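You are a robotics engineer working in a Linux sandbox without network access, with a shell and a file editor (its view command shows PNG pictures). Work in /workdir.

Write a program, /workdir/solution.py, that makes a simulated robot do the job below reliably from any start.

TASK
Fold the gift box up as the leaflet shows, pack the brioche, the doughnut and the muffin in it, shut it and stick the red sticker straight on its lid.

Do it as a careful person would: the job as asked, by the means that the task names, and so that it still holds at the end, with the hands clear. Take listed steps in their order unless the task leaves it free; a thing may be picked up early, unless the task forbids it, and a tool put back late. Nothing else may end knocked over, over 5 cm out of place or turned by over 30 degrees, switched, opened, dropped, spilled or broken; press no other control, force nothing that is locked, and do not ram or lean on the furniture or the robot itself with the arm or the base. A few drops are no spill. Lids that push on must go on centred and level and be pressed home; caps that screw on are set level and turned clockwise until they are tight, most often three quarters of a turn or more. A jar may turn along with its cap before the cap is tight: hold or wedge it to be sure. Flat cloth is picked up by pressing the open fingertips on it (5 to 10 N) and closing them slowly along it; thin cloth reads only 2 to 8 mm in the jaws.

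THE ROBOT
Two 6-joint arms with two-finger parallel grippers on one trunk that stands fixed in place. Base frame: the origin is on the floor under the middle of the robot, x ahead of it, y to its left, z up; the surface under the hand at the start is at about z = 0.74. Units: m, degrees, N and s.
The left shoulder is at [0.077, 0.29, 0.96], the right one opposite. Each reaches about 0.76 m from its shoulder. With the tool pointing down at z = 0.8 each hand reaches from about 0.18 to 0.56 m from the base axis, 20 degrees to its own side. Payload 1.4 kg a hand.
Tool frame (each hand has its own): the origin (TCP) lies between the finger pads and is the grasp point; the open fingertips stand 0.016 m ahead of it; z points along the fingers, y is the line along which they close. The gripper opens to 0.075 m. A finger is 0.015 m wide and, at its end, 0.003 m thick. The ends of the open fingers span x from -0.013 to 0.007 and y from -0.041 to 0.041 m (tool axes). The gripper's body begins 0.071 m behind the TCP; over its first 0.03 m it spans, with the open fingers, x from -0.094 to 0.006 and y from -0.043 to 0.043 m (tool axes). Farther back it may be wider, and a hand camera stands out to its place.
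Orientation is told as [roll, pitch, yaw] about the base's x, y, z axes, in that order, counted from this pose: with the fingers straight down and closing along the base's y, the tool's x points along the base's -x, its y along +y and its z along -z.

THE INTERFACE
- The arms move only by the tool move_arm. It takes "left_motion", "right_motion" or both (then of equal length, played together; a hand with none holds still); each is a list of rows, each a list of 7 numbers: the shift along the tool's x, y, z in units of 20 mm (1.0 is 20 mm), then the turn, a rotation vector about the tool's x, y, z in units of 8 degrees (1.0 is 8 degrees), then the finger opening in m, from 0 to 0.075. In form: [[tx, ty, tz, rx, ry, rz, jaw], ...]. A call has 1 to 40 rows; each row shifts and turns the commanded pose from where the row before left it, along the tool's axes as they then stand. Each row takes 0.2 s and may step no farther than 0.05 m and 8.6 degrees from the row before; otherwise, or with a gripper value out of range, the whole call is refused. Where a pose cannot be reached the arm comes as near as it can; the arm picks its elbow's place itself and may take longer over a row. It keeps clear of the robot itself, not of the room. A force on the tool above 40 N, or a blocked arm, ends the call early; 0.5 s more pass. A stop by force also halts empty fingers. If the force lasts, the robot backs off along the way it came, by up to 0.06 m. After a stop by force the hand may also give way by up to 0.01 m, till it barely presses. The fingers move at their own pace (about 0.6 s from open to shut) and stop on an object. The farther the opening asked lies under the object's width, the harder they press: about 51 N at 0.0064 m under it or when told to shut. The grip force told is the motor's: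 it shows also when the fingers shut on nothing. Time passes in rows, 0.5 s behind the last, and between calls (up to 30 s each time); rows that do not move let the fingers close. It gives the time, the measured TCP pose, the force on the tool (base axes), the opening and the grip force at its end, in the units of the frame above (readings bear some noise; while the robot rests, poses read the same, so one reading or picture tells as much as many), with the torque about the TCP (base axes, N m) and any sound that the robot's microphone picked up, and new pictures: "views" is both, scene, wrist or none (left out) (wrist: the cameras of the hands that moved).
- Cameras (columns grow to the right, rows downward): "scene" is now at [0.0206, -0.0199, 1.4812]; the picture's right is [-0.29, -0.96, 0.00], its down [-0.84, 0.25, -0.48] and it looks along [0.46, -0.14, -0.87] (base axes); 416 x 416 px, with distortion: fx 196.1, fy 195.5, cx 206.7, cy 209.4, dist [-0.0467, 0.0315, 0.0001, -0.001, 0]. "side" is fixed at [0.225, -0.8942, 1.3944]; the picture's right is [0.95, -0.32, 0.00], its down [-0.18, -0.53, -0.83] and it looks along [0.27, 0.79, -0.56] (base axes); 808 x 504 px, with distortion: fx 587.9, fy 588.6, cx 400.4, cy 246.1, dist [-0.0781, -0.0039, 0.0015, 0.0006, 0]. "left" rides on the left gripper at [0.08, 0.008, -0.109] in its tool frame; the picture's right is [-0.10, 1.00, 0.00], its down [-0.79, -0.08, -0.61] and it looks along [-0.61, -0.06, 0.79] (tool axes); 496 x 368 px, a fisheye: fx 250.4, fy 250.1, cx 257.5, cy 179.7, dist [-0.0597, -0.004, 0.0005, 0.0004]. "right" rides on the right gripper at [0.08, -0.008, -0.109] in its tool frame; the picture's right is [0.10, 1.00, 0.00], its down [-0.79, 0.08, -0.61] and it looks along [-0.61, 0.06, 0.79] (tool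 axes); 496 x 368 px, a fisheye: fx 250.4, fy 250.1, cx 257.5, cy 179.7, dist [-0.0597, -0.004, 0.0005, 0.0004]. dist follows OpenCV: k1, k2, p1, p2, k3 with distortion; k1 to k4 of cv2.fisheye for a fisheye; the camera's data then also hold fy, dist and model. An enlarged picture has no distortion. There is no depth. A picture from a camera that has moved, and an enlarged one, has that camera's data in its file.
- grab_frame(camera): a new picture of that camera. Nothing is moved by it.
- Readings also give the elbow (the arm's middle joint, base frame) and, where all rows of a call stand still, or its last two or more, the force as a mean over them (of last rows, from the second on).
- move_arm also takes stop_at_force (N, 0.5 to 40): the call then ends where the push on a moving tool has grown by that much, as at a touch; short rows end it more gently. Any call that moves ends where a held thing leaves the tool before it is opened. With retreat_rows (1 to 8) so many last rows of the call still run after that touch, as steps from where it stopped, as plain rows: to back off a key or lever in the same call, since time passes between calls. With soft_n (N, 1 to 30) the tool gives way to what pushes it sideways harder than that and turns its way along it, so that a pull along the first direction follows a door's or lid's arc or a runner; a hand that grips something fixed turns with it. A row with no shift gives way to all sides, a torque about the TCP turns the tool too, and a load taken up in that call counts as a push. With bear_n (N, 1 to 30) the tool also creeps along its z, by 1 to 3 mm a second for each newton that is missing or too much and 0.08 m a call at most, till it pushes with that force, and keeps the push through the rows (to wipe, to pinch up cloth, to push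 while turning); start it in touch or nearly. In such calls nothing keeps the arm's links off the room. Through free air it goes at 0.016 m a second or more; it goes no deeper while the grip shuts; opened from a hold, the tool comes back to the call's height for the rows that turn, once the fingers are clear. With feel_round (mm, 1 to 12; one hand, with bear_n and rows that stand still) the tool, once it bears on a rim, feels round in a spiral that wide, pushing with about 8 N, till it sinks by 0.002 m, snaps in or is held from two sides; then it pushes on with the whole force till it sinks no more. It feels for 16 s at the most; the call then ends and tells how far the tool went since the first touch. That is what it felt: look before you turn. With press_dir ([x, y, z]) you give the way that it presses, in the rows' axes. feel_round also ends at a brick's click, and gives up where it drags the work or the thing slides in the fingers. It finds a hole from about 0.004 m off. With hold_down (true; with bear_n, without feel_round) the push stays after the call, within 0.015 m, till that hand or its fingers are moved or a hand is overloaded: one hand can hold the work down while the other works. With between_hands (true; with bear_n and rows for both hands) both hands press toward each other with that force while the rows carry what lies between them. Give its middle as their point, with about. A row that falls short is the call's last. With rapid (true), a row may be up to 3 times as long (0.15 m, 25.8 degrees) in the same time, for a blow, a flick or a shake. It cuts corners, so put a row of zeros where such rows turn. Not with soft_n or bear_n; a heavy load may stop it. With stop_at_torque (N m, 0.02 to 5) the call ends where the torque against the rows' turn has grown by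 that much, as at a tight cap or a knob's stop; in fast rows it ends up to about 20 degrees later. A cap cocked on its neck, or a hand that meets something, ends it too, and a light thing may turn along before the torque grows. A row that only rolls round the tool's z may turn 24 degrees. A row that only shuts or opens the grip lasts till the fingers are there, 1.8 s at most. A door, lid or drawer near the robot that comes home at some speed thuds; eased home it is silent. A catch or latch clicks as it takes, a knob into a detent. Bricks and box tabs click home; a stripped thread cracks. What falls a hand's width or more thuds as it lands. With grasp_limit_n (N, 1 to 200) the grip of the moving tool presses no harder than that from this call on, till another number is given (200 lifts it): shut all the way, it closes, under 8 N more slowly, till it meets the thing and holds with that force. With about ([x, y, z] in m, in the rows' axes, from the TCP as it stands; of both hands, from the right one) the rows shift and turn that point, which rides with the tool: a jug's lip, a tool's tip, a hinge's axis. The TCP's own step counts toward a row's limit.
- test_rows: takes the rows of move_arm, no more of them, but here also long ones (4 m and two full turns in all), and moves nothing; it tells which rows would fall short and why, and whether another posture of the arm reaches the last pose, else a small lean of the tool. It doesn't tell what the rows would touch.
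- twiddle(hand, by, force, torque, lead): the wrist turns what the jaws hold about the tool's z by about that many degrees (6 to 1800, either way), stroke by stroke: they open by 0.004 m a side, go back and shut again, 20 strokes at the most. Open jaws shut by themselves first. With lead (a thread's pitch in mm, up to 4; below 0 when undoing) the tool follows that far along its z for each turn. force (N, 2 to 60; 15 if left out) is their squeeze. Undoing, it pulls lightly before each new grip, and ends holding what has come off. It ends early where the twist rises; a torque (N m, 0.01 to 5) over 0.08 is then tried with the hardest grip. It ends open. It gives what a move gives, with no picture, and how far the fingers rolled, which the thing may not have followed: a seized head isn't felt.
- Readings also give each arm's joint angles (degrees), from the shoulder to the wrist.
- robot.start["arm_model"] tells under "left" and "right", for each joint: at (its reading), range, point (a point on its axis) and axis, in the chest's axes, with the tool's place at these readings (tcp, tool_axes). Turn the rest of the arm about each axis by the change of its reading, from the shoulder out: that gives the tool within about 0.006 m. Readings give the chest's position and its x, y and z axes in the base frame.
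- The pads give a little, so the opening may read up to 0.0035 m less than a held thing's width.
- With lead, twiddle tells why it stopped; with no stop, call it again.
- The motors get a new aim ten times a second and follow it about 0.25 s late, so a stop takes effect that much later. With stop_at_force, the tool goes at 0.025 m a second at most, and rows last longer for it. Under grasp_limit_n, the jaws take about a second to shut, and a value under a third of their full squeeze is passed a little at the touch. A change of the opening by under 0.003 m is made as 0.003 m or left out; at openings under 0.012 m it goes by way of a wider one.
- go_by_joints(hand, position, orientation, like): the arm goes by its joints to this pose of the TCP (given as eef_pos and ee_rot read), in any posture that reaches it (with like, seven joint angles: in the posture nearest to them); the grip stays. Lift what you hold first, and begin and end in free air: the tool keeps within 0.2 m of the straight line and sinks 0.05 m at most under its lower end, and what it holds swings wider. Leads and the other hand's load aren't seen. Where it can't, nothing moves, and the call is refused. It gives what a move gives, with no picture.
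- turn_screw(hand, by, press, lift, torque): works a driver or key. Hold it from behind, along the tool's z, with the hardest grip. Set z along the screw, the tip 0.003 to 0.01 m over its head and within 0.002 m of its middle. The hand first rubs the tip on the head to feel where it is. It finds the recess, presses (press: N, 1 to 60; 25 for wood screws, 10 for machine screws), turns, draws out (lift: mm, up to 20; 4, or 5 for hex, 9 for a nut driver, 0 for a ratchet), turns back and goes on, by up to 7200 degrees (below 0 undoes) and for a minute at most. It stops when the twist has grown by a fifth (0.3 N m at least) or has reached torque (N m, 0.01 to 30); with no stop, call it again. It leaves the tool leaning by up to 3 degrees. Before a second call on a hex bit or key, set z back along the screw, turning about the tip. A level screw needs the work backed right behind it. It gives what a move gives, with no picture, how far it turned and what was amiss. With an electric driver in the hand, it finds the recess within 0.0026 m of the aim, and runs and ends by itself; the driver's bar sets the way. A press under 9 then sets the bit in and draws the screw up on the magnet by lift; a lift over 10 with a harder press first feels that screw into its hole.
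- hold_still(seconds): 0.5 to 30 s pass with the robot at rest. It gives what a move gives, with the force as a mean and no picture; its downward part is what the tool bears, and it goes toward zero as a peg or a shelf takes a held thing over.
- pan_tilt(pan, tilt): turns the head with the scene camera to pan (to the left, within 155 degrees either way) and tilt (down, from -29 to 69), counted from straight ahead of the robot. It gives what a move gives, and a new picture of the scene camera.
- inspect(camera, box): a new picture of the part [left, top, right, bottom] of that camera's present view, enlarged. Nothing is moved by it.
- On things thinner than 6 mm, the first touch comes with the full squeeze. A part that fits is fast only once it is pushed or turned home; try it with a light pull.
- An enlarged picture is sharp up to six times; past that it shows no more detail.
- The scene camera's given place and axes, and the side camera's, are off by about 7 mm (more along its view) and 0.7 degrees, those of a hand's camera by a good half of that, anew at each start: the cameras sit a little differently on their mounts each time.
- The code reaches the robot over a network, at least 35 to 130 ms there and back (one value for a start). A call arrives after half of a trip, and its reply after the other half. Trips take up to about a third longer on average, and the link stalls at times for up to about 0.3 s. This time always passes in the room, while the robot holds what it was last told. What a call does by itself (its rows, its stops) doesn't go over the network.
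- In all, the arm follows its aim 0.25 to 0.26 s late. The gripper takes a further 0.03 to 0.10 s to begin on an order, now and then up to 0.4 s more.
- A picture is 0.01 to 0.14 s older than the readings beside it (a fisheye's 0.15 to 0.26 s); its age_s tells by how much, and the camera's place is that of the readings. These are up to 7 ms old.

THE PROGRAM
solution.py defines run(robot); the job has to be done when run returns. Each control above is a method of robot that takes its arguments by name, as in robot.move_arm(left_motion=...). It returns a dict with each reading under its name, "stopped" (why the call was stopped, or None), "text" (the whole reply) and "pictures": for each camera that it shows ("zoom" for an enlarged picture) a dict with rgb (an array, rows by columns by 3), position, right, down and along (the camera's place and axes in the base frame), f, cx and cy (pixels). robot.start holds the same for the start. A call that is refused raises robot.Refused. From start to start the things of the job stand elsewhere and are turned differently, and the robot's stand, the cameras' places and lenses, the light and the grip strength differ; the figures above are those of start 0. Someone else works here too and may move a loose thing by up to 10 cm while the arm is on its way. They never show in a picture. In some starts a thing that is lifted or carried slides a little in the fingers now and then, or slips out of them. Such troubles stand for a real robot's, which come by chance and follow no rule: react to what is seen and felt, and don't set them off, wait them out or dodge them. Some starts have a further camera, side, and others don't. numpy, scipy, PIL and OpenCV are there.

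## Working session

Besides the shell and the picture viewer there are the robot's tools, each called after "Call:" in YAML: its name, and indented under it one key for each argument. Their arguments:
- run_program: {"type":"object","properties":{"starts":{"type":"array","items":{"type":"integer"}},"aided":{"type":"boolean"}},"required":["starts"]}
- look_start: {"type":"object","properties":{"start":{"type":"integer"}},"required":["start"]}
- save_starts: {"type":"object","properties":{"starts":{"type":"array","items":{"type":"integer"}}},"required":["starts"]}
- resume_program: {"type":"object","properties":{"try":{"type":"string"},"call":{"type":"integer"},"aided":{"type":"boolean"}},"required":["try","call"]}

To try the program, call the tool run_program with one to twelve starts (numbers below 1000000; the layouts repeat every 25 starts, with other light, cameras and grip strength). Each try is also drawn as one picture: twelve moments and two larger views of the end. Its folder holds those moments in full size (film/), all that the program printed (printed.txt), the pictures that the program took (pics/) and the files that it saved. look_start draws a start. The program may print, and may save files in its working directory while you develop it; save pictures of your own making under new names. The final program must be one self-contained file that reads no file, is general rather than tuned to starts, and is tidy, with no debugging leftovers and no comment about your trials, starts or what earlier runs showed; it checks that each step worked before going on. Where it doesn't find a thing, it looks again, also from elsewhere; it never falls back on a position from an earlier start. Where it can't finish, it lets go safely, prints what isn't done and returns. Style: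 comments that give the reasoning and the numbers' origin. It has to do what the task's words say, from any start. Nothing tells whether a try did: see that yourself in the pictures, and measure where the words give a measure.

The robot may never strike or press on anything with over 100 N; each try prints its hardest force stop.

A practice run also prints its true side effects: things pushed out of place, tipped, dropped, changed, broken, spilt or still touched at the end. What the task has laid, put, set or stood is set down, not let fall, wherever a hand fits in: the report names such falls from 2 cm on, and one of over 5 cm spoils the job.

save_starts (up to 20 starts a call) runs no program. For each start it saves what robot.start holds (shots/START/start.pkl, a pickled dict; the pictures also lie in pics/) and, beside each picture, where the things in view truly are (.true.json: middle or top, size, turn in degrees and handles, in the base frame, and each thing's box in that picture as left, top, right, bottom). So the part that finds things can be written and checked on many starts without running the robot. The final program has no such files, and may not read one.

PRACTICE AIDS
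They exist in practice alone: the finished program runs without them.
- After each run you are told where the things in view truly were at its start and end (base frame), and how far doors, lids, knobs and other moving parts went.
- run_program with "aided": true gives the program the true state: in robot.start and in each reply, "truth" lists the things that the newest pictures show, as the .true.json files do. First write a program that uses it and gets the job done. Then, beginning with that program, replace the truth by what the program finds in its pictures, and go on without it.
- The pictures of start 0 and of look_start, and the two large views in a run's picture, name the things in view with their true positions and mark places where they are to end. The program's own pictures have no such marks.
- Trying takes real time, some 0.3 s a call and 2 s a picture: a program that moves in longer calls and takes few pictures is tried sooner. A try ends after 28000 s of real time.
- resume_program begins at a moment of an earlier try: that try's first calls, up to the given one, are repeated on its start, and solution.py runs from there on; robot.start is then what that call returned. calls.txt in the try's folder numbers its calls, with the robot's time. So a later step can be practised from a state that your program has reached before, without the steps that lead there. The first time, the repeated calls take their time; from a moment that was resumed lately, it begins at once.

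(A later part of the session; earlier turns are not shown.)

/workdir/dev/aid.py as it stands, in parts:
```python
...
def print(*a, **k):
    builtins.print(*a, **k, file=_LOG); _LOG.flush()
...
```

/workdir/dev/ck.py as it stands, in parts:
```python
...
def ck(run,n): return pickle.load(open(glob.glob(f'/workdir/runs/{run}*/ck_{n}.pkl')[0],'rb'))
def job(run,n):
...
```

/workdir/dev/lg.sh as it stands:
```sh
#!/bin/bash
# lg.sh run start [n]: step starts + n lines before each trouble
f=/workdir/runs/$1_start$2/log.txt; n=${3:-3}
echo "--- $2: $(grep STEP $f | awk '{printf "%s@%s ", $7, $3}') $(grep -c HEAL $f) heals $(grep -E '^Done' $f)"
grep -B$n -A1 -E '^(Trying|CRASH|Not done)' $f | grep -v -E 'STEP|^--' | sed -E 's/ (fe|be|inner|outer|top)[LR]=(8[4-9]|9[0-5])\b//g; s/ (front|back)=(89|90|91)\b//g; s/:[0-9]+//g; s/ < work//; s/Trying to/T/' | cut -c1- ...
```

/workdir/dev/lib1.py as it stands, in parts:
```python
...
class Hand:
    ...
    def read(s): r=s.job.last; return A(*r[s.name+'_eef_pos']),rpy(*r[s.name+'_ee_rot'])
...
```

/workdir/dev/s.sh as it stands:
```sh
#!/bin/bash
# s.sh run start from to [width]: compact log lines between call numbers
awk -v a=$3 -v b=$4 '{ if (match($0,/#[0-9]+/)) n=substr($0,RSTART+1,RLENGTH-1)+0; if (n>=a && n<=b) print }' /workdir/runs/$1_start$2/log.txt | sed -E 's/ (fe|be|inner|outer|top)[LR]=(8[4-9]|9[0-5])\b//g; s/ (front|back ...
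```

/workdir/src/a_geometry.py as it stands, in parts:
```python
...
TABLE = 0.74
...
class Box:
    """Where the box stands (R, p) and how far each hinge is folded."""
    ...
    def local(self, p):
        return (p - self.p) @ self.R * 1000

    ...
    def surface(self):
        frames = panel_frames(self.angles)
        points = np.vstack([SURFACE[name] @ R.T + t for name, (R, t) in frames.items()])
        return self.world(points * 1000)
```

```bash
cd /workdir && for s in 2 12 24 19 20; do echo "--- $s"; dev/lg.sh 072 $s | cut -c1-210; done
```

```text
--- 2
--- 2: 0@0s 1@23s 1@118s 2@167s 3@489s 4@798s 5@917s 6@1009s 7@1104s 7@1157s 7@1208s  0 heals Done.
#69 98s high 0.1  
#70 104s shut err[3 0 -4] w=68.0 F[-3 1 23] box[0 0 1] -0 t0 front=8
#71   !! ['stopped in row 5 (right hand): the force on the tool passed its limit at 40 N (the readings are from after the stop); the commanded pose is now the measured one']
T raise the front wall: an arm stopped: stopped in row 5 (right hand): the force on the tool passed its limit at 40 N (the readings are from after the stop); the commanded pose is now the me
   at send < move < move < lift_front < raise_front front=9
#715   !! ["right hand out of reach, approached as far as the arm can: row 1 (row 1: the arm would meet the robot's body; short by 0.009 m and 2.0 degrees)"]
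#716   !! ["right hand out of reach, approached as far as the arm can: row 2 (row 2: the arm would meet the robot's body; short by 0.018 m and 0.0 degrees)"]
#717   !! ["right hand out of reach, approached as far as the arm can: row 1 (row 1: the arm would meet the robot's body; short by 0.02 m and 0.0 degrees)"]
T stick the sticker on: an arm stopped: right hand out of reach, approached as far as the arm can: row 1 (row 1: the arm would meet the robot's body; short by 0.02 m and 0.0 degrees).
   at send < move < move < move < move < move < move < travel < take_sticker < label lid=92 tuck=88 wingL=95 wingR=95
#745   !! ["right hand out of reach, approached as far as the arm can: row 1 (row 1: the arm would meet the robot's body; short by 0.009 m and 0.0 degrees)"]
#746   !! ["right hand out of reach, approached as far as the arm can: row 1 (row 1: the arm would meet the robot's body; short by 0.007 m and 0.0 degrees)"]
#747   !! ["right hand out of reach, approached as far as the arm can: row 1 (row 1: the arm would meet the robot's body; short by 0.008 m and 0.0 degrees)"]
T stick the sticker on: an arm stopped: right hand out of reach, approached as far as the arm can: row 1 (row 1: the arm would meet the robot's body; short by 0.008 m and 0.0 degrees).
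   at send < move < move < move < move < move < move < move < take_sticker < label lid=92 tuck=88 wingL=95 wingR=95
--- 12
--- 12: 0@0s 1@32s 2@328s 2@461s 2@584s 2@692s  0 heals 
#268 423s slid err[5 -8 2] w=0.4 F[-1 3 8] box[4 -5 1] -0 t0 front=31
#270 424s station [286.7  77.9] 22 cost 1.7 free 1.7  
#280   look right share 0.83 d [-20 8 -2] [-1 0 -4] sd [1.  0.8 1.5] 
T raise the back wall: the right camera does not find the box in its place.
   at look < approach < grasp_front < bend_back < raise_back front=31
#363   survey share 0.29 sd [0.6 0.6 2.9] moved [15 -6 0] off[8 -15] 0.6 back=85(1) front=77(78) lid=-8(-2)
#363   survey share 0.38 sd [0.5 0.6 2.2] moved [16 2 0] off[10 -8] 0.5 back=84(1) front=107(78) lid=-7(-2)
#363   survey share 0.28 sd [0.6 0.6 3. ] moved [14 -4 0] off[8 -14] 0.8 back=85(1) front=77(78) lid=-8(-2)
T raise the back wall: the head camera does not find the box.
   at survey < raise_back front=78 back=26
#424   survey share 0.30 sd [0.7 0.5 3. ] moved [-19 8 0] off[-11 -7] 1.0 back=-1(-1) front=75(78) lid=63(-2)
#424   survey share 0.29 sd [0.5 0.7 2.7] moved [15 -7 0] off[23 -22] 1.3 back=95(-1) front=75(78) lid=-18(-2)
#424   survey share 0.29 sd [0.5 0.6 2.7] moved [15 -8 0] off[23 -23] 1.3 back=95(-1) front=76(78) lid=-18(-2)
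T raise the back wall: the head camera does not find the box.
   at survey < raise_back front=78 back=36
--- 24
--- 24: 0@0s 1@23s 2@262s 3@415s 4@776s 4@816s 4@816s 4@816s  0 heals 
#560 812s packed err[1 3 -8] w=57.8 F[-1 0 0] box[-1 -9 1] 0 t0 | muffin inhand[3 -15 -63] onbox[-3 -69 20] tNone 
#562   brioche score 0.02 off[3 -158]
#563   brioche score 0.01 off[3 -157]
T pack the pastries: not in the box: brioche.
   at pack_pastries front=88 back=87 innerL=108 topL=46
#568   brioche score 0.01 off[3 -159]
#569   brioche score 0.01 off[5 -152]
T pack the pastries: not in the box: brioche.
   at pack_pastries front=88 back=87 innerL=108 topL=46
#573   brioche score 0.02 off[3 -160]
#574   brioche score 0.01 off[4 -153]
T pack the pastries: not in the box: brioche.
   at pack_pastries front=88 back=87 innerL=108 topL=46
--- 19
--- 19: 0@0s 1@23s 2@178s 2@322s 2@429s 2@536s  0 heals 
#205   survey share 0.27 sd [0.8 0.7 3. ] moved [8 18 0] off[14 21] -0.6 back=79(2) front=73(78) lid=3(-2)
#205   survey share 0.29 sd [0.7 0.4 2.7] moved [14 5 0] off[20 8] -0.5 back=85(2) front=70(78) lid=-5(-2)
#205   survey share 0.30 sd [0.7 0.4 2.7] moved [14 5 0] off[20 8] -0.5 back=85(2) front=70(78) lid=-5(-2)
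T raise the back wall: the head camera does not find the box.
   at survey < raise_back front=78 back=22
#267   survey share 0.43 sd [0.5 0.4 2.3] moved [13 3 0] off[22 9] -0.3 back=84(2) front=76(78) lid=-3(-2)
#267   survey share 0.30 sd [0.7 0.4 2.6] moved [14 4 0] off[23 9] -0.4(2) front=70(78) lid=-10(-2)
#267   survey share 0.30 sd [0.7 0.4 2.8] moved [13 3 0] off[22 9] -0.4 back=85(2) front=73(78) lid=-4(-2)
T raise the back wall: the head camera does not find the box.
   at survey < raise_back front=78 back=24
#329   survey share 0.30 sd [0.6 0.4 2.7] moved [11 4 0] off[24 10] -0.2(1) front=70(78) lid=-11(-2)
#329   survey share 0.31 sd [0.6 0.4 2.7] moved [11 5 0] off[24 10] -0.2(1) front=70(78) lid=-11(-2)
#329   survey share 0.31 sd [0.6 0.4 2.7] moved [11 5 0] off[24 10] -0.2(1) front=70(78) lid=-11(-2)
T raise the back wall: the head camera does not find the box.
   at survey < raise_back front=78 back=25
--- 20
--- 20: 0@0s 1@23s 2@202s 2@380s 3@413s 4@721s 4@800s 4@800s 4@800s  0 heals 
#236 365s shallow err[-2 1 -1] w=1.2 F[-1 0 0] box[54 -6 53] -2 t85 front=18 back=85
#238 368s carried [378. -40.] 30 err[-1 1 -2] w=1.2 F[0 0 -1] box[59 -5 53] -1 t82 front=20 back=82
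#239   !! ['stopped in row 10 (left hand): the force on the tool passed its limit at 40 N (the readings are from after the stop); the commanded pose is now the measured one']
T raise the back wall: an arm stopped: stopped in row 10 (left hand): the force on the tool passed its limit at 40 N (the readings are from after the stop); the commanded pose is now the mea
   at send < move < move < set_front < raise_back back=70
#516 797s packed err[0 4 -5] w=58.5 F[0 1 -1] box[0 0 1] -0 t0 | muffin inhand[-1 -10 -66] onbox[-7 -21 20] tNone 
#518   doughnut score 0.10 off[36 14]
#519   doughnut score 0.31 off[401 23]
T pack the pastries: not in the box: doughnut.
   at pack_pastries
#524   doughnut score 0.10 off[36 16]
#525   doughnut score 0.28 off[404 21]
T pack the pastries: not in the box: doughnut.
   at pack_pastries
#529   doughnut score 0.10 off[-152 -239]
#530   doughnut score 0.27 off[402 24]
T pack the pastries: not in the box: doughnut.
   at pack_pastries
```

```bash
cd /workdir && echo 19; dev/s.sh 072 19 150 204 135; echo 12; dev/s.sh 072 12 282 360 135 | grep -v survey | head -30; echo 2; dev/s.sh 072 2 100 300 110 | grep -E 'first|rest|70:|held|shallow|over|STEP|down'
```

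```text
19
150 slid err[6 -1 2] w=0.0 F[-5 5 7] box[3 3 1] 0 front=65
152 station [402.7 -76.4] 23 cost 8.7 free 5.2 
164 grasped err[1 -1 -2] w=1.1 F[0 1 1] box[1 4 1] -1 front=65
169 first err[-2 1 -2] w=1.4 F[-1 1 -2] box[39 5 51] -2 t72 front=33 back=72
172 rest -34 50 err[-1 0 -2] w=74.9 F[-1 0 -1] box[9 0 31] -0 t35 front=50 back=35
176 deep err[0 0 -2] w=74.9 F[1 0 -1] box[9 0 31] -0 t35 front=50 back=35
#179 survey share 0.87 sd [1.6 1. 4.3] moved [1 1 0] off[4 -1] -0.2 base=-62(-68) front=17(50)
179 70: -65 5 err[0 0 1] w=1.4 F[-1 1 -2] box[33 0 50] -0 t68 front=50 back=68
186 carried [ 390. -180.] 30 err[0 -2 6] w=1.4 F[1 0 0] box[51 -2 57] 0 t86 front=3 back=83 lid=4
188 held err[0 0 7] w=1.4 F[1 1 10] box[95 0 35] 0 t152 back=143 lid=9 outerL=-5
190 open err[-1 4 -2] w=60.1 F[0 0 -1] box[42 -2 53] 0 t83 front=20 back=83
192 shallow err[-2 1 -1] w=1.4 F[-1 0 0] box[50 -1 53] -1 t83 front=20 back=83
195 carried [ 414. -120.] 22 err[-1 1 -1] w=1.4 F[-1 0 0] box[49 -2 54] -0 t85 front=18 back=84
196 down err[-1 0 -2] w=1.4 F[0 3 6] box[0 -1 1] -0 back=18
198 over err[-2 1 -2] w=1.4 F[0 -1 6] box[1 -1 1] 0 front=138 back=18
#203 survey share 0.30 sd [0.7 0.4 2.8] moved [13 4 0] off[19 8] -0.5 back=84(2) front=74(78) lid=-2(-2)
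#204 survey share 0.28 sd [0.7 0.4 2.9] moved [13 5 0] off[19 8] -0.4 back=83(2) front=74(78) lid=-2(-2)
12
== #292 461s real 747s STEP 2 raise the back wall try 1
293 station [294. 80.] 22 cost 6.2 free 4.7 
293 spots [[164.0, 129.0], [-2.0, -204.0]] 18 
304 slid err[5 -1 2] w=0.0 F[-3 1 5] box[1 -4 1] -0 front=31
306 station [297.2 79. ] 22 cost 2.8 free 1.7 
319 grasped err[2 1 5] w=1.4 F[-8 -6 15] box[6 -6 1] 1 front=65
324 first err[-5 -1 2] w=1.4 F[-2 -1 2] box[39 -6 49] 1 t68 front=39 back=68
327 rest -33 35 err[1 -1 -2] w=74.9 F[1 0 0] box[8 0 29] -0 t33 front=35 back=33
331 deep err[0 -1 -2] w=74.9 F[-1 1 -1] box[8 0 29] -0 t33 front=35 back=33
334 70: -64 17 err[-1 -1 -2] w=1.4 F[0 2 -3] box[33 0 50] -0 t69 front=3 back=69
341 carried [282. 100.] -22 err[2 3 3] w=1.4 F[1 0 1] box[56 4 58] -0 t87 front=3 back=84 lid=4
344 held err[-2 -3 4] w=1.4 F[-1 0 10] box[99 -1 36] -0 t153 back=143 lid=10 outerR=-4
346 open err[-1 -1 -1] w=60.1 F[0 0 1] box[43 1 53] 0 t83 front=13 back=83
348 shallow err[0 0 -2] w=1.4 F[-1 0 0] box[52 -1 53] 0 t86 front=18 back=86
349 carried [306. 80.] -7 err[0 -1 -1] w=1.4 F[0 0 0] box[53 -3 55] -0 t86 front=18 back=85
353 down err[-3 -2 -3] w=1.4 F[-1 -4 14] box[-1 -3 1] -0 back=23
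356 over err[-7 -2 -4] w=1.4 F[1 1 8] box[1 -2 1] -0 front=139 back=23
2
== #106 167s real 273s STEP 2 raise the back wall try 0
261 first err[0 1 0] w=1.4 F[-2 1 -2] box[46 -5 51] 3 t74 front=31 back=74
264 rest -32 54 err[0 0 -6] w=74.9 F[-1 1 -1] box[9 0 30] -0 t34 front=51 back=34
271 70: -70 2 err[-2 -1 0] w=1.5 F[0 2 -4] box[34 0 51] -0 t70 front=3 back=69
281 held err[7 3 6] w=1.5 F[2 0 8] box[114 10 36] 0 t150 back=143 lid=7 beR=-3 outerR=-3
285 shallow err[-1 1 -6] w=1.3 F[-1 -1 0] box[57 9 53] 2 t83 front=19 back=83
290 down err[-1 0 -5] w=1.3 F[-1 0 6] box[5 8 1] 2 front=88 back=70
293 over err[0 2 17] w=1.3 F[-9 0 6] box[12 9 13] -0 t13 front=125 back=67
== #298 489s real 910s STEP 3 build the side walls try 0
```

```bash
cd /workdir && echo 23; dev/s.sh 072 23 0 292 140 | grep -v -E 'high|shut err|spots' | head -70
```

```text
23
== #0 0s real 0s STEP 0 find the things try 0
#7 muffin score 0.96 off[-20 -3]
#7 doughnut score 0.98 off[-17 -4]
#7 brioche score 0.79 off[-18 -4]
 edge 0.193(0.20) left 0.405(0.40) sticker off[-14 -3 0] 1
15 mount left [1. 0.4 1.8] [ 0. 0. -0.] 
#16 look left share 0.89 d [-14 -1 1] [2 0 0] sd [0.9 1. 1. ] 
20 mount right [2.1 2.4 4.6] [-0.1 0. 0.2] 
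#21 look right share 0.86 d [-13 -13 -5] [-1 0 1] sd [0.9 0.8 1.3] 
== #21 21s real 26s STEP 1 raise the front wall try 0
#22 survey share 0.83 sd [0.4 0.2 1.4] moved [0 0 0] off[-15 -3] 0.2 front=-1(0)
22 station [401.5 77. ] 145 cost 8.6 free 0.0 
29 taken muffin 0 6 err[-1 1 -1] w=32.5 F[0 0 1] box[0 0 1] -0 | muffin inhand[-2 -1 -8] onbox[72 -204 18] tNone 
34 put err[-1 0 0] w=32.5 F[2 1 1] box[0 0 1] -0 | muffin inhand[-3 -2 -9] onbox[-45 -378 18] tNone 
#45 doughnut score 0.87 off[5 -14]
47 taken doughnut -60 6 err[1 0 -1] w=32.2 F[-1 0 1] box[0 0 1] -0 | doughn inhand[-5 13 -6] onbox[151 -154 20] tNone 
53 put err[-1 -1 2] w=35.0 F[0 0 1] box[1 2 1] -0 | brioch inhand[35 -74 -10] onbox[225 -103 19] tNone 
65 taken brioche -60 6 err[0 1 0] w=33.8 F[0 0 1] box[0 0 1] -0 | brioch inhand[-2 5 -8] onbox[225 -103 19] tNone 
72 put err[-1 -1 0] w=33.8 F[1 0 1] box[82 -33 1] -3 | brioch inhand[-2 5 -8] onbox[224 -102 19] tNone 
88 rolled err[16 -1 -11] w=22.3 F[3 -2 24] box[-2 0 1] -0 
103 rolled err[14 -2 -9] w=34.7 F[2 -2 23] box[-1 -1 1] -0 
115 rolled err[10 -2 -7] w=44.6 F[1 0 21] box[-1 -1 1] -0 
117 station [330. 80.] -22 cost 11.6 free 11.6 
#124 doughnut score 0.96 off[18 8]
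128 taken doughnut 30 6 err[-1 -1 0] w=35.0 F[-1 0 0] box[-1 -1 1] -0 | doughn inhand[-19 -12 -7] onbox[149 -154 20] tNone 
133 put err[0 0 0] w=35.0 F[0 0 0] box[-1 -1 1] -0 | muffin inhand[102 -1 -9] onbox[-106 -353 18] tNone 
147 taken brioche -60 6 err[-1 0 -2] w=32.5 F[-1 2 0] box[1 1 1] -0 | brioch inhand[-2 2 -6] onbox[225 -102 19] tNone 
155 put err[-1 -3 1] w=32.5 F[-2 -2 0] box[-25 -48 1] -66 | brioch inhand[-3 2 -7] onbox[225 -98 21] tNone 
#160 survey share 0.16 sd [0.7 0.6 2.8] moved [48 24 0] off[-16 -2] 59.2 
#161 survey share 0.16 sd [0.7 0.6 2.8] moved [48 24 0] off[-16 -2] 59.3 
174 slid err[2 -9 2] w=0.0 F[-2 0 1] box[11 -3 1] 6 
176 station [330. 40.] -22 cost 6.9 free 6.9 
187 slid err[10 -2 1] w=0.0 F[-4 1 4] box[-3 4 1] 5 
189 station [330. 40.] -22 cost 4.7 free 4.7 
203 slid err[28 11 1] w=0.0 F[-1 0 0] box[-21 -30 1] 10 
205 station [330. 40.] -22 cost 5.0 free 5.0 
217 slid err[1 -1 1] w=0.0 F[-4 -2 6] box[-12 -15 1] 2 
219 station [313.8 32.1] -21 cost 2.5 free 2.5 
231 rolled err[9 1 -8] w=35.7 F[4 0 20] box[-2 0 1] -1 
242 rolled err[-4 2 -1] w=58.6 F[-1 1 22] box[1 -1 1] -1 front=27
253 rolled err[0 0 -2] w=62.0 F[-2 -1 19] box[-1 0 1] -1 front=53
256 station [312.7 32.1] -21 cost 1.7 free 1.7 
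265 rolled err[9 0 -15] w=1.5 F[1 -1 20] box[5 1 1] -1 front=124
== #268 384s real 904s STEP 2 raise the back wall try 0
#269 survey share 0.81 sd [0.8 0.6 2.3] moved [-2 0 0] off[-18 -2] 0.5 base=2(0) back=1(0) front=74(69)
269 station [342. 40.] 0 cost 5.4 free 5.4 
283 slid err[-4 2 2] w=0.0 F[4 -1 8] box[-10 0 1] -5 front=69
285 station [338.2 51.6] -5 cost 3.6 free 3.6 
#288 look left share 0.00 d [0 0 0] [0 0 0] sd [4.1 4.1 4.5] 
Trying to raise the back wall: the left camera does not find the box in its place.
 at look:1175 < approach:1184 < pin_back:1645 < bend_back:1657 < raise_back:1743 front=69 wingR=3
```

```bash
cd /workdir; for r in 069 072; do for d in runs/${r}_start*; do echo -n "$d: "; grep -E ' (rest -|down err|over err.*front=1)' $d/log.txt | sed -E 's/.* (rest|down|over) .* t([0-9]+) /\1 t\2 /; s/(outer|inner|top|be|fe)[LR]=[-0-9]+//g; s/front=/f/; s/back=/b/' | tr '\n' '|' | tr -s ' ' | cut -c1-150; echo; done; done; cat dev/tr.py | head -30
```

```text
runs/069_start0: rest t38 f33 b38|down t0 f89 b70|over t0 f138 b61|

runs/069_start10: rest t27 f55 b27|down t0 f88 b70|over t1 f135 b59|

runs/069_start14: rest t36 f51 b36|down t0 f88 b69|over t0 f137 b58|

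runs/069_start16: rest t30 f52 b30|down t0 f88 b70|over t0 f136 b59|

runs/069_start21: rest t33 f54 b33|down t0 f88 b69|over t0 f138 b58|

runs/069_start23: 
runs/069_start4: rest t34 f35 b34|down t0 f89 b70|over t0 f138 b54|

runs/069_start9: rest t29 f33 b29|down t0 f90 b71|over t0 f140 b54 |

runs/072_start12: rest t33 f35 b33|down t0 f89 b23|over t0 f139 b23|rest t40 f49 b40|down t0 f90 b35|over t0 f140 b35 |

runs/072_start14: rest t38 f51 b38|down t0 f88 b70|over t0 f139 b53|

runs/072_start16: rest t37 f52 b37|down t0 f88 b70|over t0 f136 b58|

runs/072_start19: rest t35 f50 b35|down t0 f89 b18|over t0 f138 b18|rest t40 f50 b40|down t0 f89 b20|over t0 f138 b20|rest t42 f50 b42|down t0 f89 b22|over t0 f138 b22|

runs/072_start2: rest t34 f51 b34|down t0 f88 b70|over t13 f125 b67|

runs/072_start20: rest t37 f48 b37|down t0 f87 b72|over t1 f134 b52|

runs/072_start23: 
runs/072_start24: rest t30 f50 b30|down t0 f88 b70 |over t0 f136 b54 |

runs/072_start4: rest t34 f54 b34|down t0 f88 b69|over t0 f136 b58|

runs/072_start9: rest t31 f51 b31|down t0 f88 b70|over t0 f138 b58|

"""tr.py run_start count [kinds] : sheet of recorded views at/after a count"""
import sys; A=sys.argv[1:]
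exec(open('/workdir/dev/rec.py').read())
ims=[]
for a in A:
    run,n=a.split(':'); r=next(r for r in recs(run) if r['run']==run and r['count']>=int(n.rstrip('t')) and (r['kind']=='trouble' or not n.endswith('t')))
    print(run,r['kind'],r['count']); ims.append(draw(r['view'],r['box'],r['balls'],scale=1) if r['kind']!='trouble' else r['view'].rgb)
sheet(ims,min(3,len(ims)),w=440)
```

```bash
cd /workdir && ls runs/072_start19/ | grep -v ck_ ; ls runs/072_start19/film runs/072_start12/film | tr '\n' ' '; ls runs/072_start19/pics | grep -E '^(19|20)' | tr '\n' ' '; python3 dev/tr.py 072_start19:200t 072_start12:360t 072_start23:22 072_start24:560t 072_start20:518t 072_start4:354t
```

```text
calls.txt
film
film.png
log.txt
pics
printed.txt
recs.pkl
solution.py
runs/072_start12/film: 00_0s.png 01_20s.png 02_66s.png 03_91s.png 04_121s.png 05_153s.png 06_221s.png 07_281s.png 08_353s.png 09_444s.png 10_616s.png 11_700s.png  runs/072_start19/film: 00_0s.png 01_21s.png 02_52s.png 03_80s.png 04_104s.png 05_134s.png 06_170s.png 07_219s.png 08_277s.png 09_367s.png 10_455s.png 11_545s.png 202_zoom.json 202_zoom.png 072_start19 trouble 206
072_start12 trouble 364
072_start23 scene 22
072_start24 trouble 565
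072_start20 trouble 521
072_start4 trouble 357
```

View /workdir/dev/m.png

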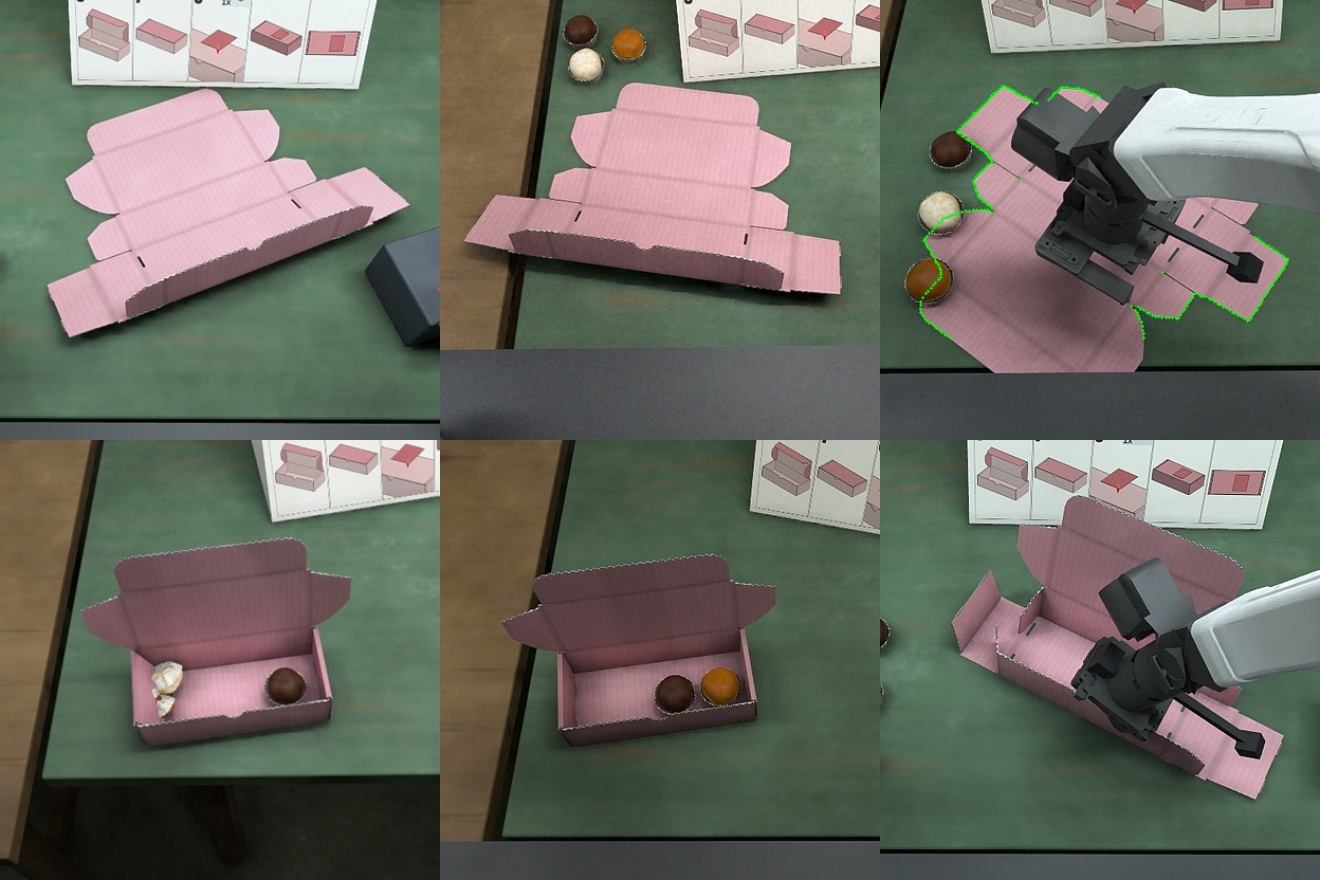

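```bash
cd /workdir && cat dev/ck.py | head -20; cat > /tmp/q1.py <<'E'
exec(open('/workdir/dev/ck.py').read())
import glob,re
for d in sorted(glob.glob('runs/069_start*')+glob.glob('runs/072_start*')):
    out=[]
    for l in open(d+'/log.txt'):
        m=re.match(r'#(\d+) \d+s down .*back=(\d+)',l)
        if m:
            j=job(d[5:],int(m[1])); b=Box(j.box.R,j.box.p,{})
            pts=b.surface(); pts=pts[b.local(pts)[:,0]>100]
            lo=j.fixed[j.fixed[:,2]<TABLE+.03]
            out.append(f"{cKDTree(lo[:,:2]).query(pts[:,:2])[0].min()*1000:.0f}mm b{m[2]}")
    print(d[5:],out,end='; ')
E
python3 /tmp/q1.py; echo; echo 4; dev/s.sh 072 4 262 350 140 | head -40
```

```text
import sys,pickle,glob
sys.path.insert(0,'/workdir')
exec(''.join(open(f).read() for f in sorted(glob.glob('/workdir/src/[a-z]_*.py'))))
np.set_printoptions(precision=1,suppress=True,linewidth=200)
def ck(run,n): return pickle.load(open(glob.glob(f'/workdir/runs/{run}*/ck_{n}.pkl')[0],'rb'))
def job(run,n):
    def unpack(v):
        if isinstance(v,tuple) and len(v)==2 and isinstance(v[0],str) and v[0][0]=='@':
            o=object.__new__(globals()[v[0][1:]]); o.__dict__.update(v[1]); return o
        return v
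    d,hands=ck(run,n); J=object.__new__(Job); J.__dict__.update({k:unpack(v) for k,v in d.items()}); J.hands={}; J.note=lambda *a:print('   ',a[0])
    for s,h in hands.items():
        H=object.__new__(Hand); H.__dict__.update({k:unpack(v) for k,v in h.items()}); H.job=J; J.hands[s]=H
    return J
069_start0 ['83mm b70']; 069_start10 ['74mm b70']; 069_start14 ['40mm b69']; 069_start16 ['54mm b70']; 069_start21 ['76mm b69']; 069_start23 []; 069_start4 ['45mm b70']; 069_start9 ['65mm b71']; 072_start12 ['11mm b23', '11mm b35']; 072_start14 ['58mm b70']; 072_start16 ['54mm b70']; 072_start19 ['10mm b18', '10mm b20', '10mm b22']; 072_start2 ['22mm b70']; 072_start20 ['22mm b72']; 072_start23 []; 072_start24 ['38mm b70']; 072_start4 ['45mm b69']; 072_start9 ['66mm b70']; 
4
274 front_ear_left err[-10 32 -9] w=0.0 F[-3 12 5] box[1 -1 1] 0 front=92 back=73 feL=65
#278 survey share 0.97 sd [0.4 0.3 2. ] moved [0 -1 0] off[-3 -11] -0.3 back=73(73) feL=-3(64)
278 station [ 366. -120.] 0 cost 5.5 free 5.5 
282 carried [ 366. -120.] 0 err[-2 -3 -3] w=1.2 F[-1 2 11] box[-4 -3 4] 0 t1 front=88 back=73 feL=36
287 drawn err[12 4 1] w=0.0 F[3 0 1] box[0 -1 1] 1 front=88 back=92 feL=36
288 station [ 414. -100.] -30 cost 6.1 free 5.9 
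293 carried [ 414. -100.] -30 err[5 -1 -4] w=1.2 F[0 -3 7] box[9 -2 1] 0 front=86 back=82 feL=36
307 tilted err[4 0 0] w=1.2 F[0 1 5] box[-4 1 20] 1 t7 front=87 back=80 feL=36 topR=5
309 under err[1 4 -4] w=0.0 F[1 1 -1] box[-7 -3 1] 1 front=88 back=80 feL=36 innerL=14 outerL=4 topL=16
311 up err[1 8 -6] w=48.0 F[1 2 0] box[-7 -3 1] 1 front=88 back=80 feL=36 innerL=10 outerL=4 topL=102
#312 survey share 0.88 sd [0.5 0.3 2.4] moved [-8 1 1] off[-3 -11] -1.0 outerL=42(4)
317 over err[5 26 2] w=41.2 F[5 9 1] box[1 -1 1] 0 front=88 back=80 feL=39 innerL=8 outerL=5 topL=107
319 low err[0 -5 8] w=26.0 F[0 1 0] box[0 -2 1] 0 front=88 back=80 innerL=10 topL=153
320 squeezed err[0 3 6] w=1.2 F[0 3 3] box[-1 -4 1] 0 front=88 back=80 topL=77
321 rocked 0 err[-2 2 -1] w=1.2 F[1 3 6] box[-1 -4 1] 1 front=88 back=80 topL=77
322 rocked -5 err[-2 3 -1] w=2.0 F[0 5 8] box[-1 -4 1] 1 front=88 back=80 topL=77
323 rocked -10 err[-2 5 -1] w=3.6 F[0 7 7] box[-1 -4 1] 1 back=80 topL=77
324 rocked -15 err[-2 7 -1] w=6.2 F[1 7 8] box[-1 -4 1] 1 back=80 topL=77
325 rocked -20 err[-2 10 -1] w=9.0 F[-1 9 8] box[-1 -4 1] 1 back=80 feL=81 topL=77
326 rocked -25 err[-2 11 -1] w=10.0 F[0 10 8] box[-1 -4 1] 1 back=80 feL=80 topL=77
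330 low err[-6 -8 3] w=26.0 F[0 1 1] box[-2 -5 1] 1 front=88 back=80 topL=77
331 squeezed err[-5 4 2] w=1.2 F[-1 1 0] box[-2 -5 1] 1 back=80 topL=77
332 rocked 0 err[-6 2 -1] w=1.2 F[2 1 7] box[-2 -5 1] 1 back=80 topL=77
333 rocked -5 err[-6 2 -1] w=1.2 F[0 4 7] box[-2 -5 1] 1 front=88 back=80 topL=77
334 rocked -10 err[-6 3 -1] w=1.8 F[0 7 8] box[-2 -5 1] 1 back=80 topL=77
335 rocked -15 err[-6 5 -1] w=3.2 F[-2 11 12] box[-2 -5 1] 1 back=80 topL=77
336 rocked -20 err[-5 7 -1] w=6.0 F[-2 11 8] box[-2 -5 1] 1 back=80 topL=77
337 rocked -25 err[-5 9 0] w=8.8 F[-1 12 10] box[-1 -5 1] 1 back=80 feL=83 topL=77
341 low err[-8 -9 -1] w=26.2 F[0 1 0] box[-2 -6 1] 1 back=80 topL=77
342 squeezed err[-7 1 -1] w=1.2 F[0 0 1] box[-2 -7 1] 1 back=80 topL=77
343 rocked 0 err[-8 2 -1] w=1.2 F[1 1 8] box[-2 -7 1] 1 back=80 topL=77
344 rocked -5 err[-9 2 -1] w=1.2 F[0 4 8] box[-2 -7 1] 1 back=80 topL=77
345 rocked -10 err[-8 3 -1] w=1.8 F[-2 9 7] box[-2 -7 1] 1 back=80 topL=77
346 rocked -15 err[-8 5 -1] w=2.8 F[-1 10 11] box[-2 -7 1] 1 back=80 topL=77
347 rocked -20 err[-7 6 -1] w=5.6 F[-1 12 8] box[-2 -7 1] 1 back=80 topL=77
348 rocked -25 err[-6 8 0] w=8.4 F[-2 13 10] box[-1 -8 1] 0 back=80 topL=77
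```

```bash
cd /workdir && echo 24; dev/s.sh 072 24 0 560 130 | grep -E 'taken|put |packed|score|STEP' | head -40; echo 9; dev/s.sh 072 9 0 660 130 | grep -E 'taken|put |packed|score' | head -40
```

```text
24
== #0 0s real 0s STEP 0 find the things try 0
#7 brioche score 0.96 off[-20 6]
#7 doughnut score 0.99 off[-21 5]
#7 muffin score 0.96 off[-24 8]
== #21 23s real 28s STEP 1 raise the front wall try 0
32 taken muffin -15 0 err[0 0 -2] w=32.7 F[-1 -1 0] box[0 0 1] -1 | muffin inhand[-3 -1 -1] onbox[137 219 18] tNone 
40 put err[2 -1 0] w=32.7 F[3 0 0] box[0 0 1] -1 | muffin inhand[-4 -1 -2] onbox[172 296 19] tNone 
#53 doughnut score 0.71 off[16 -4]
58 taken doughnut 0 6 err[1 0 0] w=32.3 F[1 -1 -1] box[0 0 1] 0 | doughn inhand[-20 1 -8] onbox[50 210 19] tNone 
63 put err[2 0 0] w=32.3 F[0 0 1] box[2 0 1] 0 | doughn inhand[-47 -69 -8] onbox[49 214 19] tNone 
75 taken brioche 0 6 err[0 0 -2] w=33.3 F[1 -1 0] box[1 1 1] -0 | brioch inhand[1 -2 -7] onbox[-40 204 18] tNone 
80 put err[1 1 -1] w=33.1 F[0 0 1] box[13 74 1] -18 | brioch inhand[-52 -1 -8] onbox[-41 204 18] tNone 
== #186 262s real 663s STEP 2 raise the back wall try 0
== #285 415s real 1237s STEP 3 build the side walls try 0
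#294 doughnut score 0.78 off[17 -4]
298 taken doughnut -30 6 err[1 1 0] w=32.5 F[3 1 0] box[0 0 1] -0 | doughn inhand[-17 8 -8] onbox[39 212 19] tNone 
306 put err[-1 0 -4] w=32.3 F[1 1 0] box[0 0 1] -0 | muffin inhand[-1 69 -5] onbox[-26 336 18] tNone 
318 taken brioche -30 6 err[0 0 -3] w=34.0 F[0 0 1] box[1 1 1] -0 | brioch inhand[6 -6 -6] onbox[-39 206 18] tNone 
322 put err[0 -1 -2] w=34.0 F[-3 -1 0] box[19 70 1] -12 | brioch inhand[4 -5 -6] onbox[-39 206 19] tNone 
== #533 776s real 2370s STEP 4 pack the pastries try 0
#535 brioche score 0.00 off[-224 -507]
#535 doughnut score 0.32 off[356 -276]
#535 muffin score 0.00 off[-443 -587]
#536 doughnut score 0.50 off[588 -302]
551 taken muffin -30 0 err[-1 0 -5] w=33.8 F[1 0 0] box[1 -1 1] -1 | muffin inhand[-3 -5 2] onbox[232 148 18] tNone 
558 put err[2 -1 0] w=33.6 F[0 1 0] box[1 -2 1] -1 | muffin inhand[1 -5 -1] onbox[-3 -70 22] tNone 
560 packed err[1 3 -8] w=57.8 F[-1 0 0] box[-1 -9 1] 0 | muffin inhand[3 -15 -63] onbox[-3 -69 20] tNone 
9
#27 muffin score 0.73 off[16 3]
30 taken muffin 0 6 err[0 -1 -3] w=33.5 F[1 0 0] box[1 -1 1] 1 | muffin inhand[-16 -4 -4] onbox[-88 153 20] tNone 
38 put err[-1 3 2] w=33.5 F[1 1 0] box[-45 113 1] -21 | muffin inhand[-18 -5 -8] onbox[-89 156 21] tNone 
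53 taken doughnut -15 6 err[1 -1 -2] w=33.2 F[-1 0 0] box[0 0 1] 1 | doughn inhand[-5 -1 -7] onbox[-124 -51 18] tNone 
57 put err[-1 1 0] w=33.2 F[0 0 0] box[0 0 1] 1 | doughn inhand[-6 0 -9] onbox[-121 68 18] tNone 
69 taken brioche -45 6 err[-1 -1 -1] w=32.9 F[0 0 0] box[0 0 1] 1 | brioch inhand[2 -6 -8] onbox[-121 -146 18] tNone 
74 put err[0 0 1] w=32.9 F[0 0 0] box[0 0 1] 1 | brioch inhand[3 -7 -10] onbox[-194 -168 18] tNone 
#289 muffin score 0.26 off[16 -5]
#290 muffin score 0.48 off[61 -640]
#512 doughnut score 0.55 off[11 -7]
#512 muffin score 0.10 off[408 -165]
#513 muffin score 0.46 off[118 -589]
#525 brioche score 0.98 off[4 16]
#528 brioche score 0.92 off[2 18]
533 taken brioche -45 0 err[-2 0 0] w=32.9 F[-2 0 1] box[0 1 1] 1 | brioch inhand[-1 -17 -3] onbox[-38 305 18] tNone 
545 put err[1 0 2] w=32.9 F[1 0 1] box[3 7 1] -0 | brioch inhand[-1 -17 -4] onbox[-44 300 19] tNone 
#554 muffin score 0.48 off[14 0]
#556 brioche score 0.99 off[5 16]
#561 brioche score 0.93 off[3 16]
566 taken brioche -45 0 err[0 1 2] w=32.5 F[-1 -1 -1] box[-2 6 1] 2 | brioch inhand[-3 -16 -5] onbox[-31 293 18] tNone 
577 put err[2 -1 1] w=32.5 F[0 1 1] box[-5 15 1] 5 | brioch inhand[-2 -16 -5] onbox[-11 283 17] tNone 
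#586 muffin score 0.46 off[14 -2]
#604 brioche score 0.98 off[5 16]
#608 brioche score 0.92 off[3 16]
610 taken brioche -45 0 err[-1 -1 -1] w=32.5 F[1 0 0] box[-1 1 1] 1 | brioch inhand[-3 -16 -2] onbox[-1 300 18] tNone 
619 put err[-1 -2 1] w=32.5 F[1 1 0] box[-2 7 1] 2 | brioch inhand[3 5 -3] onbox[-2 -71 20] tNone 
621 packed err[-1 2 -6] w=57.7 F[1 0 1] box[-5 -3 1] 4 | brioch inhand[5 -8 -66] onbox[-3 -70 19] tNone 
#623 muffin score 0.44 off[13 -2]
#630 doughnut score 0.68 off[1 -7]
633 taken doughnut -15 0 err[0 -1 -3] w=32.5 F[-1 0 0] box[-1 -1 1] 0 | doughn inhand[-2 6 0] onbox[222 233 18] tNone 
642 put err[0 -1 1] w=32.2 F[0 0 0] box[-2 5 1] 1 | doughn inhand[-3 -1 -4] onbox[-6 -15 20] tNone 
644 packed err[-1 1 -5] w=58.3 F[0 1 0] box[-2 6 1] 1 | doughn inhand[-1 -3 -66] onbox[-6 -16 20] tNone 
#646 muffin score 0.43 off[12 -2]
```

```bash
cd /workdir && f() { dev/s.sh $1 $2 $3 $4 200 | sed -E 's/ (wing|top|inner)[LR]=[0-9]+//g' | cut -c1-110; }; echo 16; f 072 16 478 541; echo 2; f 072 2 660 700 | tail -13; echo 4; dev/s.sh 072 4 228 274 130
```

```text
16
496 48 err[-1 -1 0] w=49.9 F[0 0 1] box[0 0 1] 0 lid=49 tuck=53
497 50 76 err[-3 -1 2] w=44.5 F[-2 0 2] box[2 -1 1] 0 lid=52 tuck=65
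498 51 92 err[-5 -1 -2] w=39.4 F[-3 1 2] box[2 -1 1] 0 lid=57 tuck=82
499 52 103 err[-2 -1 -1] w=36.7 F[-5 0 4] box[3 -1 1] 0 lid=57 tuck=101
500 53 108 err[1 1 1] w=36.7 F[-5 1 3] box[7 2 1] 0 lid=57 tuck=107
502 57 108 err[0 2 -3] w=36.7 F[-3 1 2] box[7 2 1] 0 lid=62 tuck=118
503 61 108 err[2 3 2] w=36.7 F[-3 1 3] box[7 2 1] 0 lid=63 tuck=119
504 65 108 err[2 -1 2] w=36.3 F[-3 2 2] box[8 -1 1] 2 lid=67 tuck=120
505 70 106 err[3 -2 1] w=36.3 F[-3 0 2] box[8 -1 1] 3 lid=70 tuck=118
508 90 err[6 -4 0] w=59.7 F[0 -1 4] box[7 -2 1] 3 lid=87 tuck=60
Trying to shut the lid: the lid does not stay shut.
 at shut:2123 lid=53 tuck=60
== #515 842s real 1848s STEP 6 shut the lid try 1
#516 survey share 0.87 sd [0.5 0.3 2.6] moved [0 0 0] off[-11 8] -0.6 lid=53(53) tuck=52(60)
529 48 err[0 -1 0] w=46.4 F[-1 0 0] box[1 0 1] 1 lid=53 tuck=61
530 50 76 err[0 -1 -1] w=43.7 F[0 0 0] box[1 0 1] 1 lid=57 tuck=65
531 51 92 err[-3 -2 0] w=37.8 F[-2 -2 0] box[1 0 1] 1 lid=61 tuck=78
532 52 103 err[-3 0 0] w=35.1 F[-4 -1 2] box[3 0 2] 1 t1 lid=64 tuck=88
533 53 108 err[-3 0 0] w=35.1 F[-5 1 1] box[4 0 3] 1 t2 lid=67 tuck=96
#534 look right share 0.74 d [-5 3 0] [0 0 0] sd [2.6 4.5 2.4] lid=58(67) tuck=94(96)
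535 57 108 err[-6 -2 -4] w=35.5 F[-4 0 2] box[10 -1 1] 4 lid=71 tuck=93
536 61 108 err[-5 -2 -3] w=35.5 F[-6 -1 3] box[10 -2 1] 4 lid=74 tuck=91
537 65 108 err[-4 -4 -3] w=35.1 F[-6 0 4] box[12 -3 1] 5 lid=77 tuck=89
538 70 106 err[-3 -4 -1] w=35.5 F[-7 -2 3] box[14 -3 1] 6 lid=80 tuck=87
541 90 err[14 -3 -1] w=60.1 F[-1 -1 5] box[13 -3 1] 6 lid=87 tuck=59
2
677 51 92 err[-7 0 -2] w=39.1 F[-3 1 4] box[-1 0 1] -1 lid=57 tuck=79
678 52 103 err[-1 -1 0] w=36.3 F[-4 -1 3] box[0 0 1] -0 lid=57 tuck=104
679 53 108 err[2 -1 1] w=36.3 F[-4 -1 3] box[1 -1 1] -0 lid=57 tuck=115
681 57 108 err[1 -1 -4] w=36.3 F[-4 -2 3] box[2 -1 1] -1 lid=63 tuck=125
682 61 108 err[5 0 0] w=36.3 F[-3 -1 2] box[3 0 1] -1 lid=61 tuck=128
683 65 108 err[6 0 3] w=36.1 F[-2 -1 1] box[3 0 1] -1 lid=58 tuck=125
684 70 106 err[5 0 3] w=36.3 F[-2 0 3] box[3 0 1] -1 lid=62 tuck=125
687 90 err[-3 2 -3] w=60.1 F[1 -1 6] box[-5 2 1] -1 lid=91 tuck=89
== #692 1104s real 2283s STEP 7 stick the sticker on try 0
694 stuck [0. 0. 0.] -0.0 0.00 
696 hold (-1, -45) 
696 station [438. 40.] 60 cost 7.5 free 7.5 
696 spots [[18.0, 98.0], [-30.0, -95.0]] 4 
4
237 back_ear_left err[-1 0 -1] w=0.0 F[0 1 0] box[0 1 1] 0 back=73 beL=147
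241 station [ 366. -120.] -38 cost 5.6 free 5.1 
245 carried [ 366. -120.] -38 err[2 -1 -2] w=1.2 F[-2 -2 10] box[-5 -2 1] 0 front=88 back=73
257 front_ear_left err[-17 31 -7] w=0.0 F[-4 11 3] box[1 1 1] 1 front=92 back=73 feL=54
#261 survey share 0.97 sd [0.4 0.3 2. ] moved [1 -1 0] off[-3 -11] -0.3 back=73(73) feL=-3(30)
261 station [ 366. -117.4] -37 cost 0.6 free 0.6 
274 front_ear_left err[-10 32 -9] w=0.0 F[-3 12 5] box[1 -1 1] 0 front=92 back=73 feL=65
```

```bash
cd /workdir && for d in runs/06[5-9]_start* runs/072_start*; do grep -E -A3 ' 70 106 ' $d/log.txt | grep -E ' (70 106|90) err' | sed -E "s/ (fe|be|inner|outer|top|wing)[LR]=[0-9]+//g; s/ (front|back)=(89|90|91)\b//g; s/^#([0-9]+) [0-9]+s/\1/; s/ t0//; s/ w=[0-9.]+//" | paste - - | sed "s/^/${d#runs/} /" | cut -c1-190; done; sed -n 503,509p runs/072_start16/calls.txt | cut -c1-700
```

```text
068_start18 596 70 106 err[1 0 -1] F[-3 -2 2] box[5 -1 1] 0 lid=68 tuck=115	599 90 err[6 -6 -4] F[0 0 3] box[5 -3 1] 1 lid=91 tuck=89
069_start0 716 70 106 err[4 2 5] F[-2 -1 3] box[2 1 1] -0 lid=63 tuck=124	719 90 err[0 2 -2] F[0 0 4] box[-1 -1 1] -0 lid=91 tuck=89
069_start10 620 70 106 err[1 0 -1] F[-2 0 2] box[3 4 1] -1 lid=68 tuck=119	623 90 err[6 -3 -5] F[0 1 3] box[3 1 1] -1 lid=91 tuck=89
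069_start14 545 70 106 err[5 0 6] F[-2 0 3] box[2 -1 1] 2 lid=59 tuck=124	548 90 err[4 1 -1] F[0 -1 7] box[2 -1 1] 2 lid=87 tuck=57 wingL=-24
069_start14 587 70 106 err[-2 3 0] F[-5 1 3] box[4 3 1] -1 lid=76 tuck=90 wingL=-14	590 90 err[11 -5 -6] F[0 0 2] box[5 -1 1] 1 lid=87 tuck=61 wingL=-22
069_start21 495 70 106 err[3 1 5] F[-1 -1 2] box[2 1 1] -1 lid=62 tuck=119	498 90 err[2 -1 -4] F[1 0 6] box[-1 -1 1] 0 lid=91 tuck=89
069_start4 629 70 106 err[0 -5 -4] F[-5 -1 1] box[10 -1 1] 1 lid=78 tuck=114	632 90 err[12 1 0] F[-1 0 5] box[6 4 1] 1 lid=86 tuck=59
072_start16 505 70 106 err[3 -2 1] F[-3 0 2] box[8 -1 1] 3 lid=70 tuck=118	508 90 err[6 -4 0] F[0 -1 4] box[7 -2 1] 3 lid=87 tuck=60
072_start16 538 70 106 err[-3 -4 -1] F[-7 -2 3] box[14 -3 1] 6 lid=80 tuck=87	541 90 err[14 -3 -1] F[-1 -1 5] box[13 -3 1] 6 lid=87 tuck=59
072_start16 573 70 106 err[-1 -2 4] F[-7 2 5] box[6 -1 1] 0 lid=74 tuck=92	576 90 err[16 1 -4] F[0 -1 4] box[7 0 1] -1 lid=87 tuck=61
072_start2 684 70 106 err[5 0 3] F[-2 0 3] box[3 0 1] -1 lid=62 tuck=125	687 90 err[-3 2 -3] F[1 -1 6] box[-5 2 1] -1 lid=91 tuck=89
072_start9 742 70 106 err[1 -2 4] F[-6 1 5] box[4 -1 1] 1 front=88 lid=64 tuck=114	745 90 err[12 1 0] F[0 -1 7] box[4 0 1] 1 lid=87 tuck=51
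072_start9 779 70 106 err[5 2 4] F[-2 1 2] box[2 7 1] 1 lid=62 tuck=116	782 90 err[2 3 -8] F[-1 0 8] box[-1 9 1] 1 lid=91 tuck=89
503 819.0 s move_arm
504 820.0 s move_arm
505 821.0 s move_arm
506 822.7 s move_arm
507 824.3 s move_arm
508 831.0 s hold_still
509 833.0 s move_arm
```

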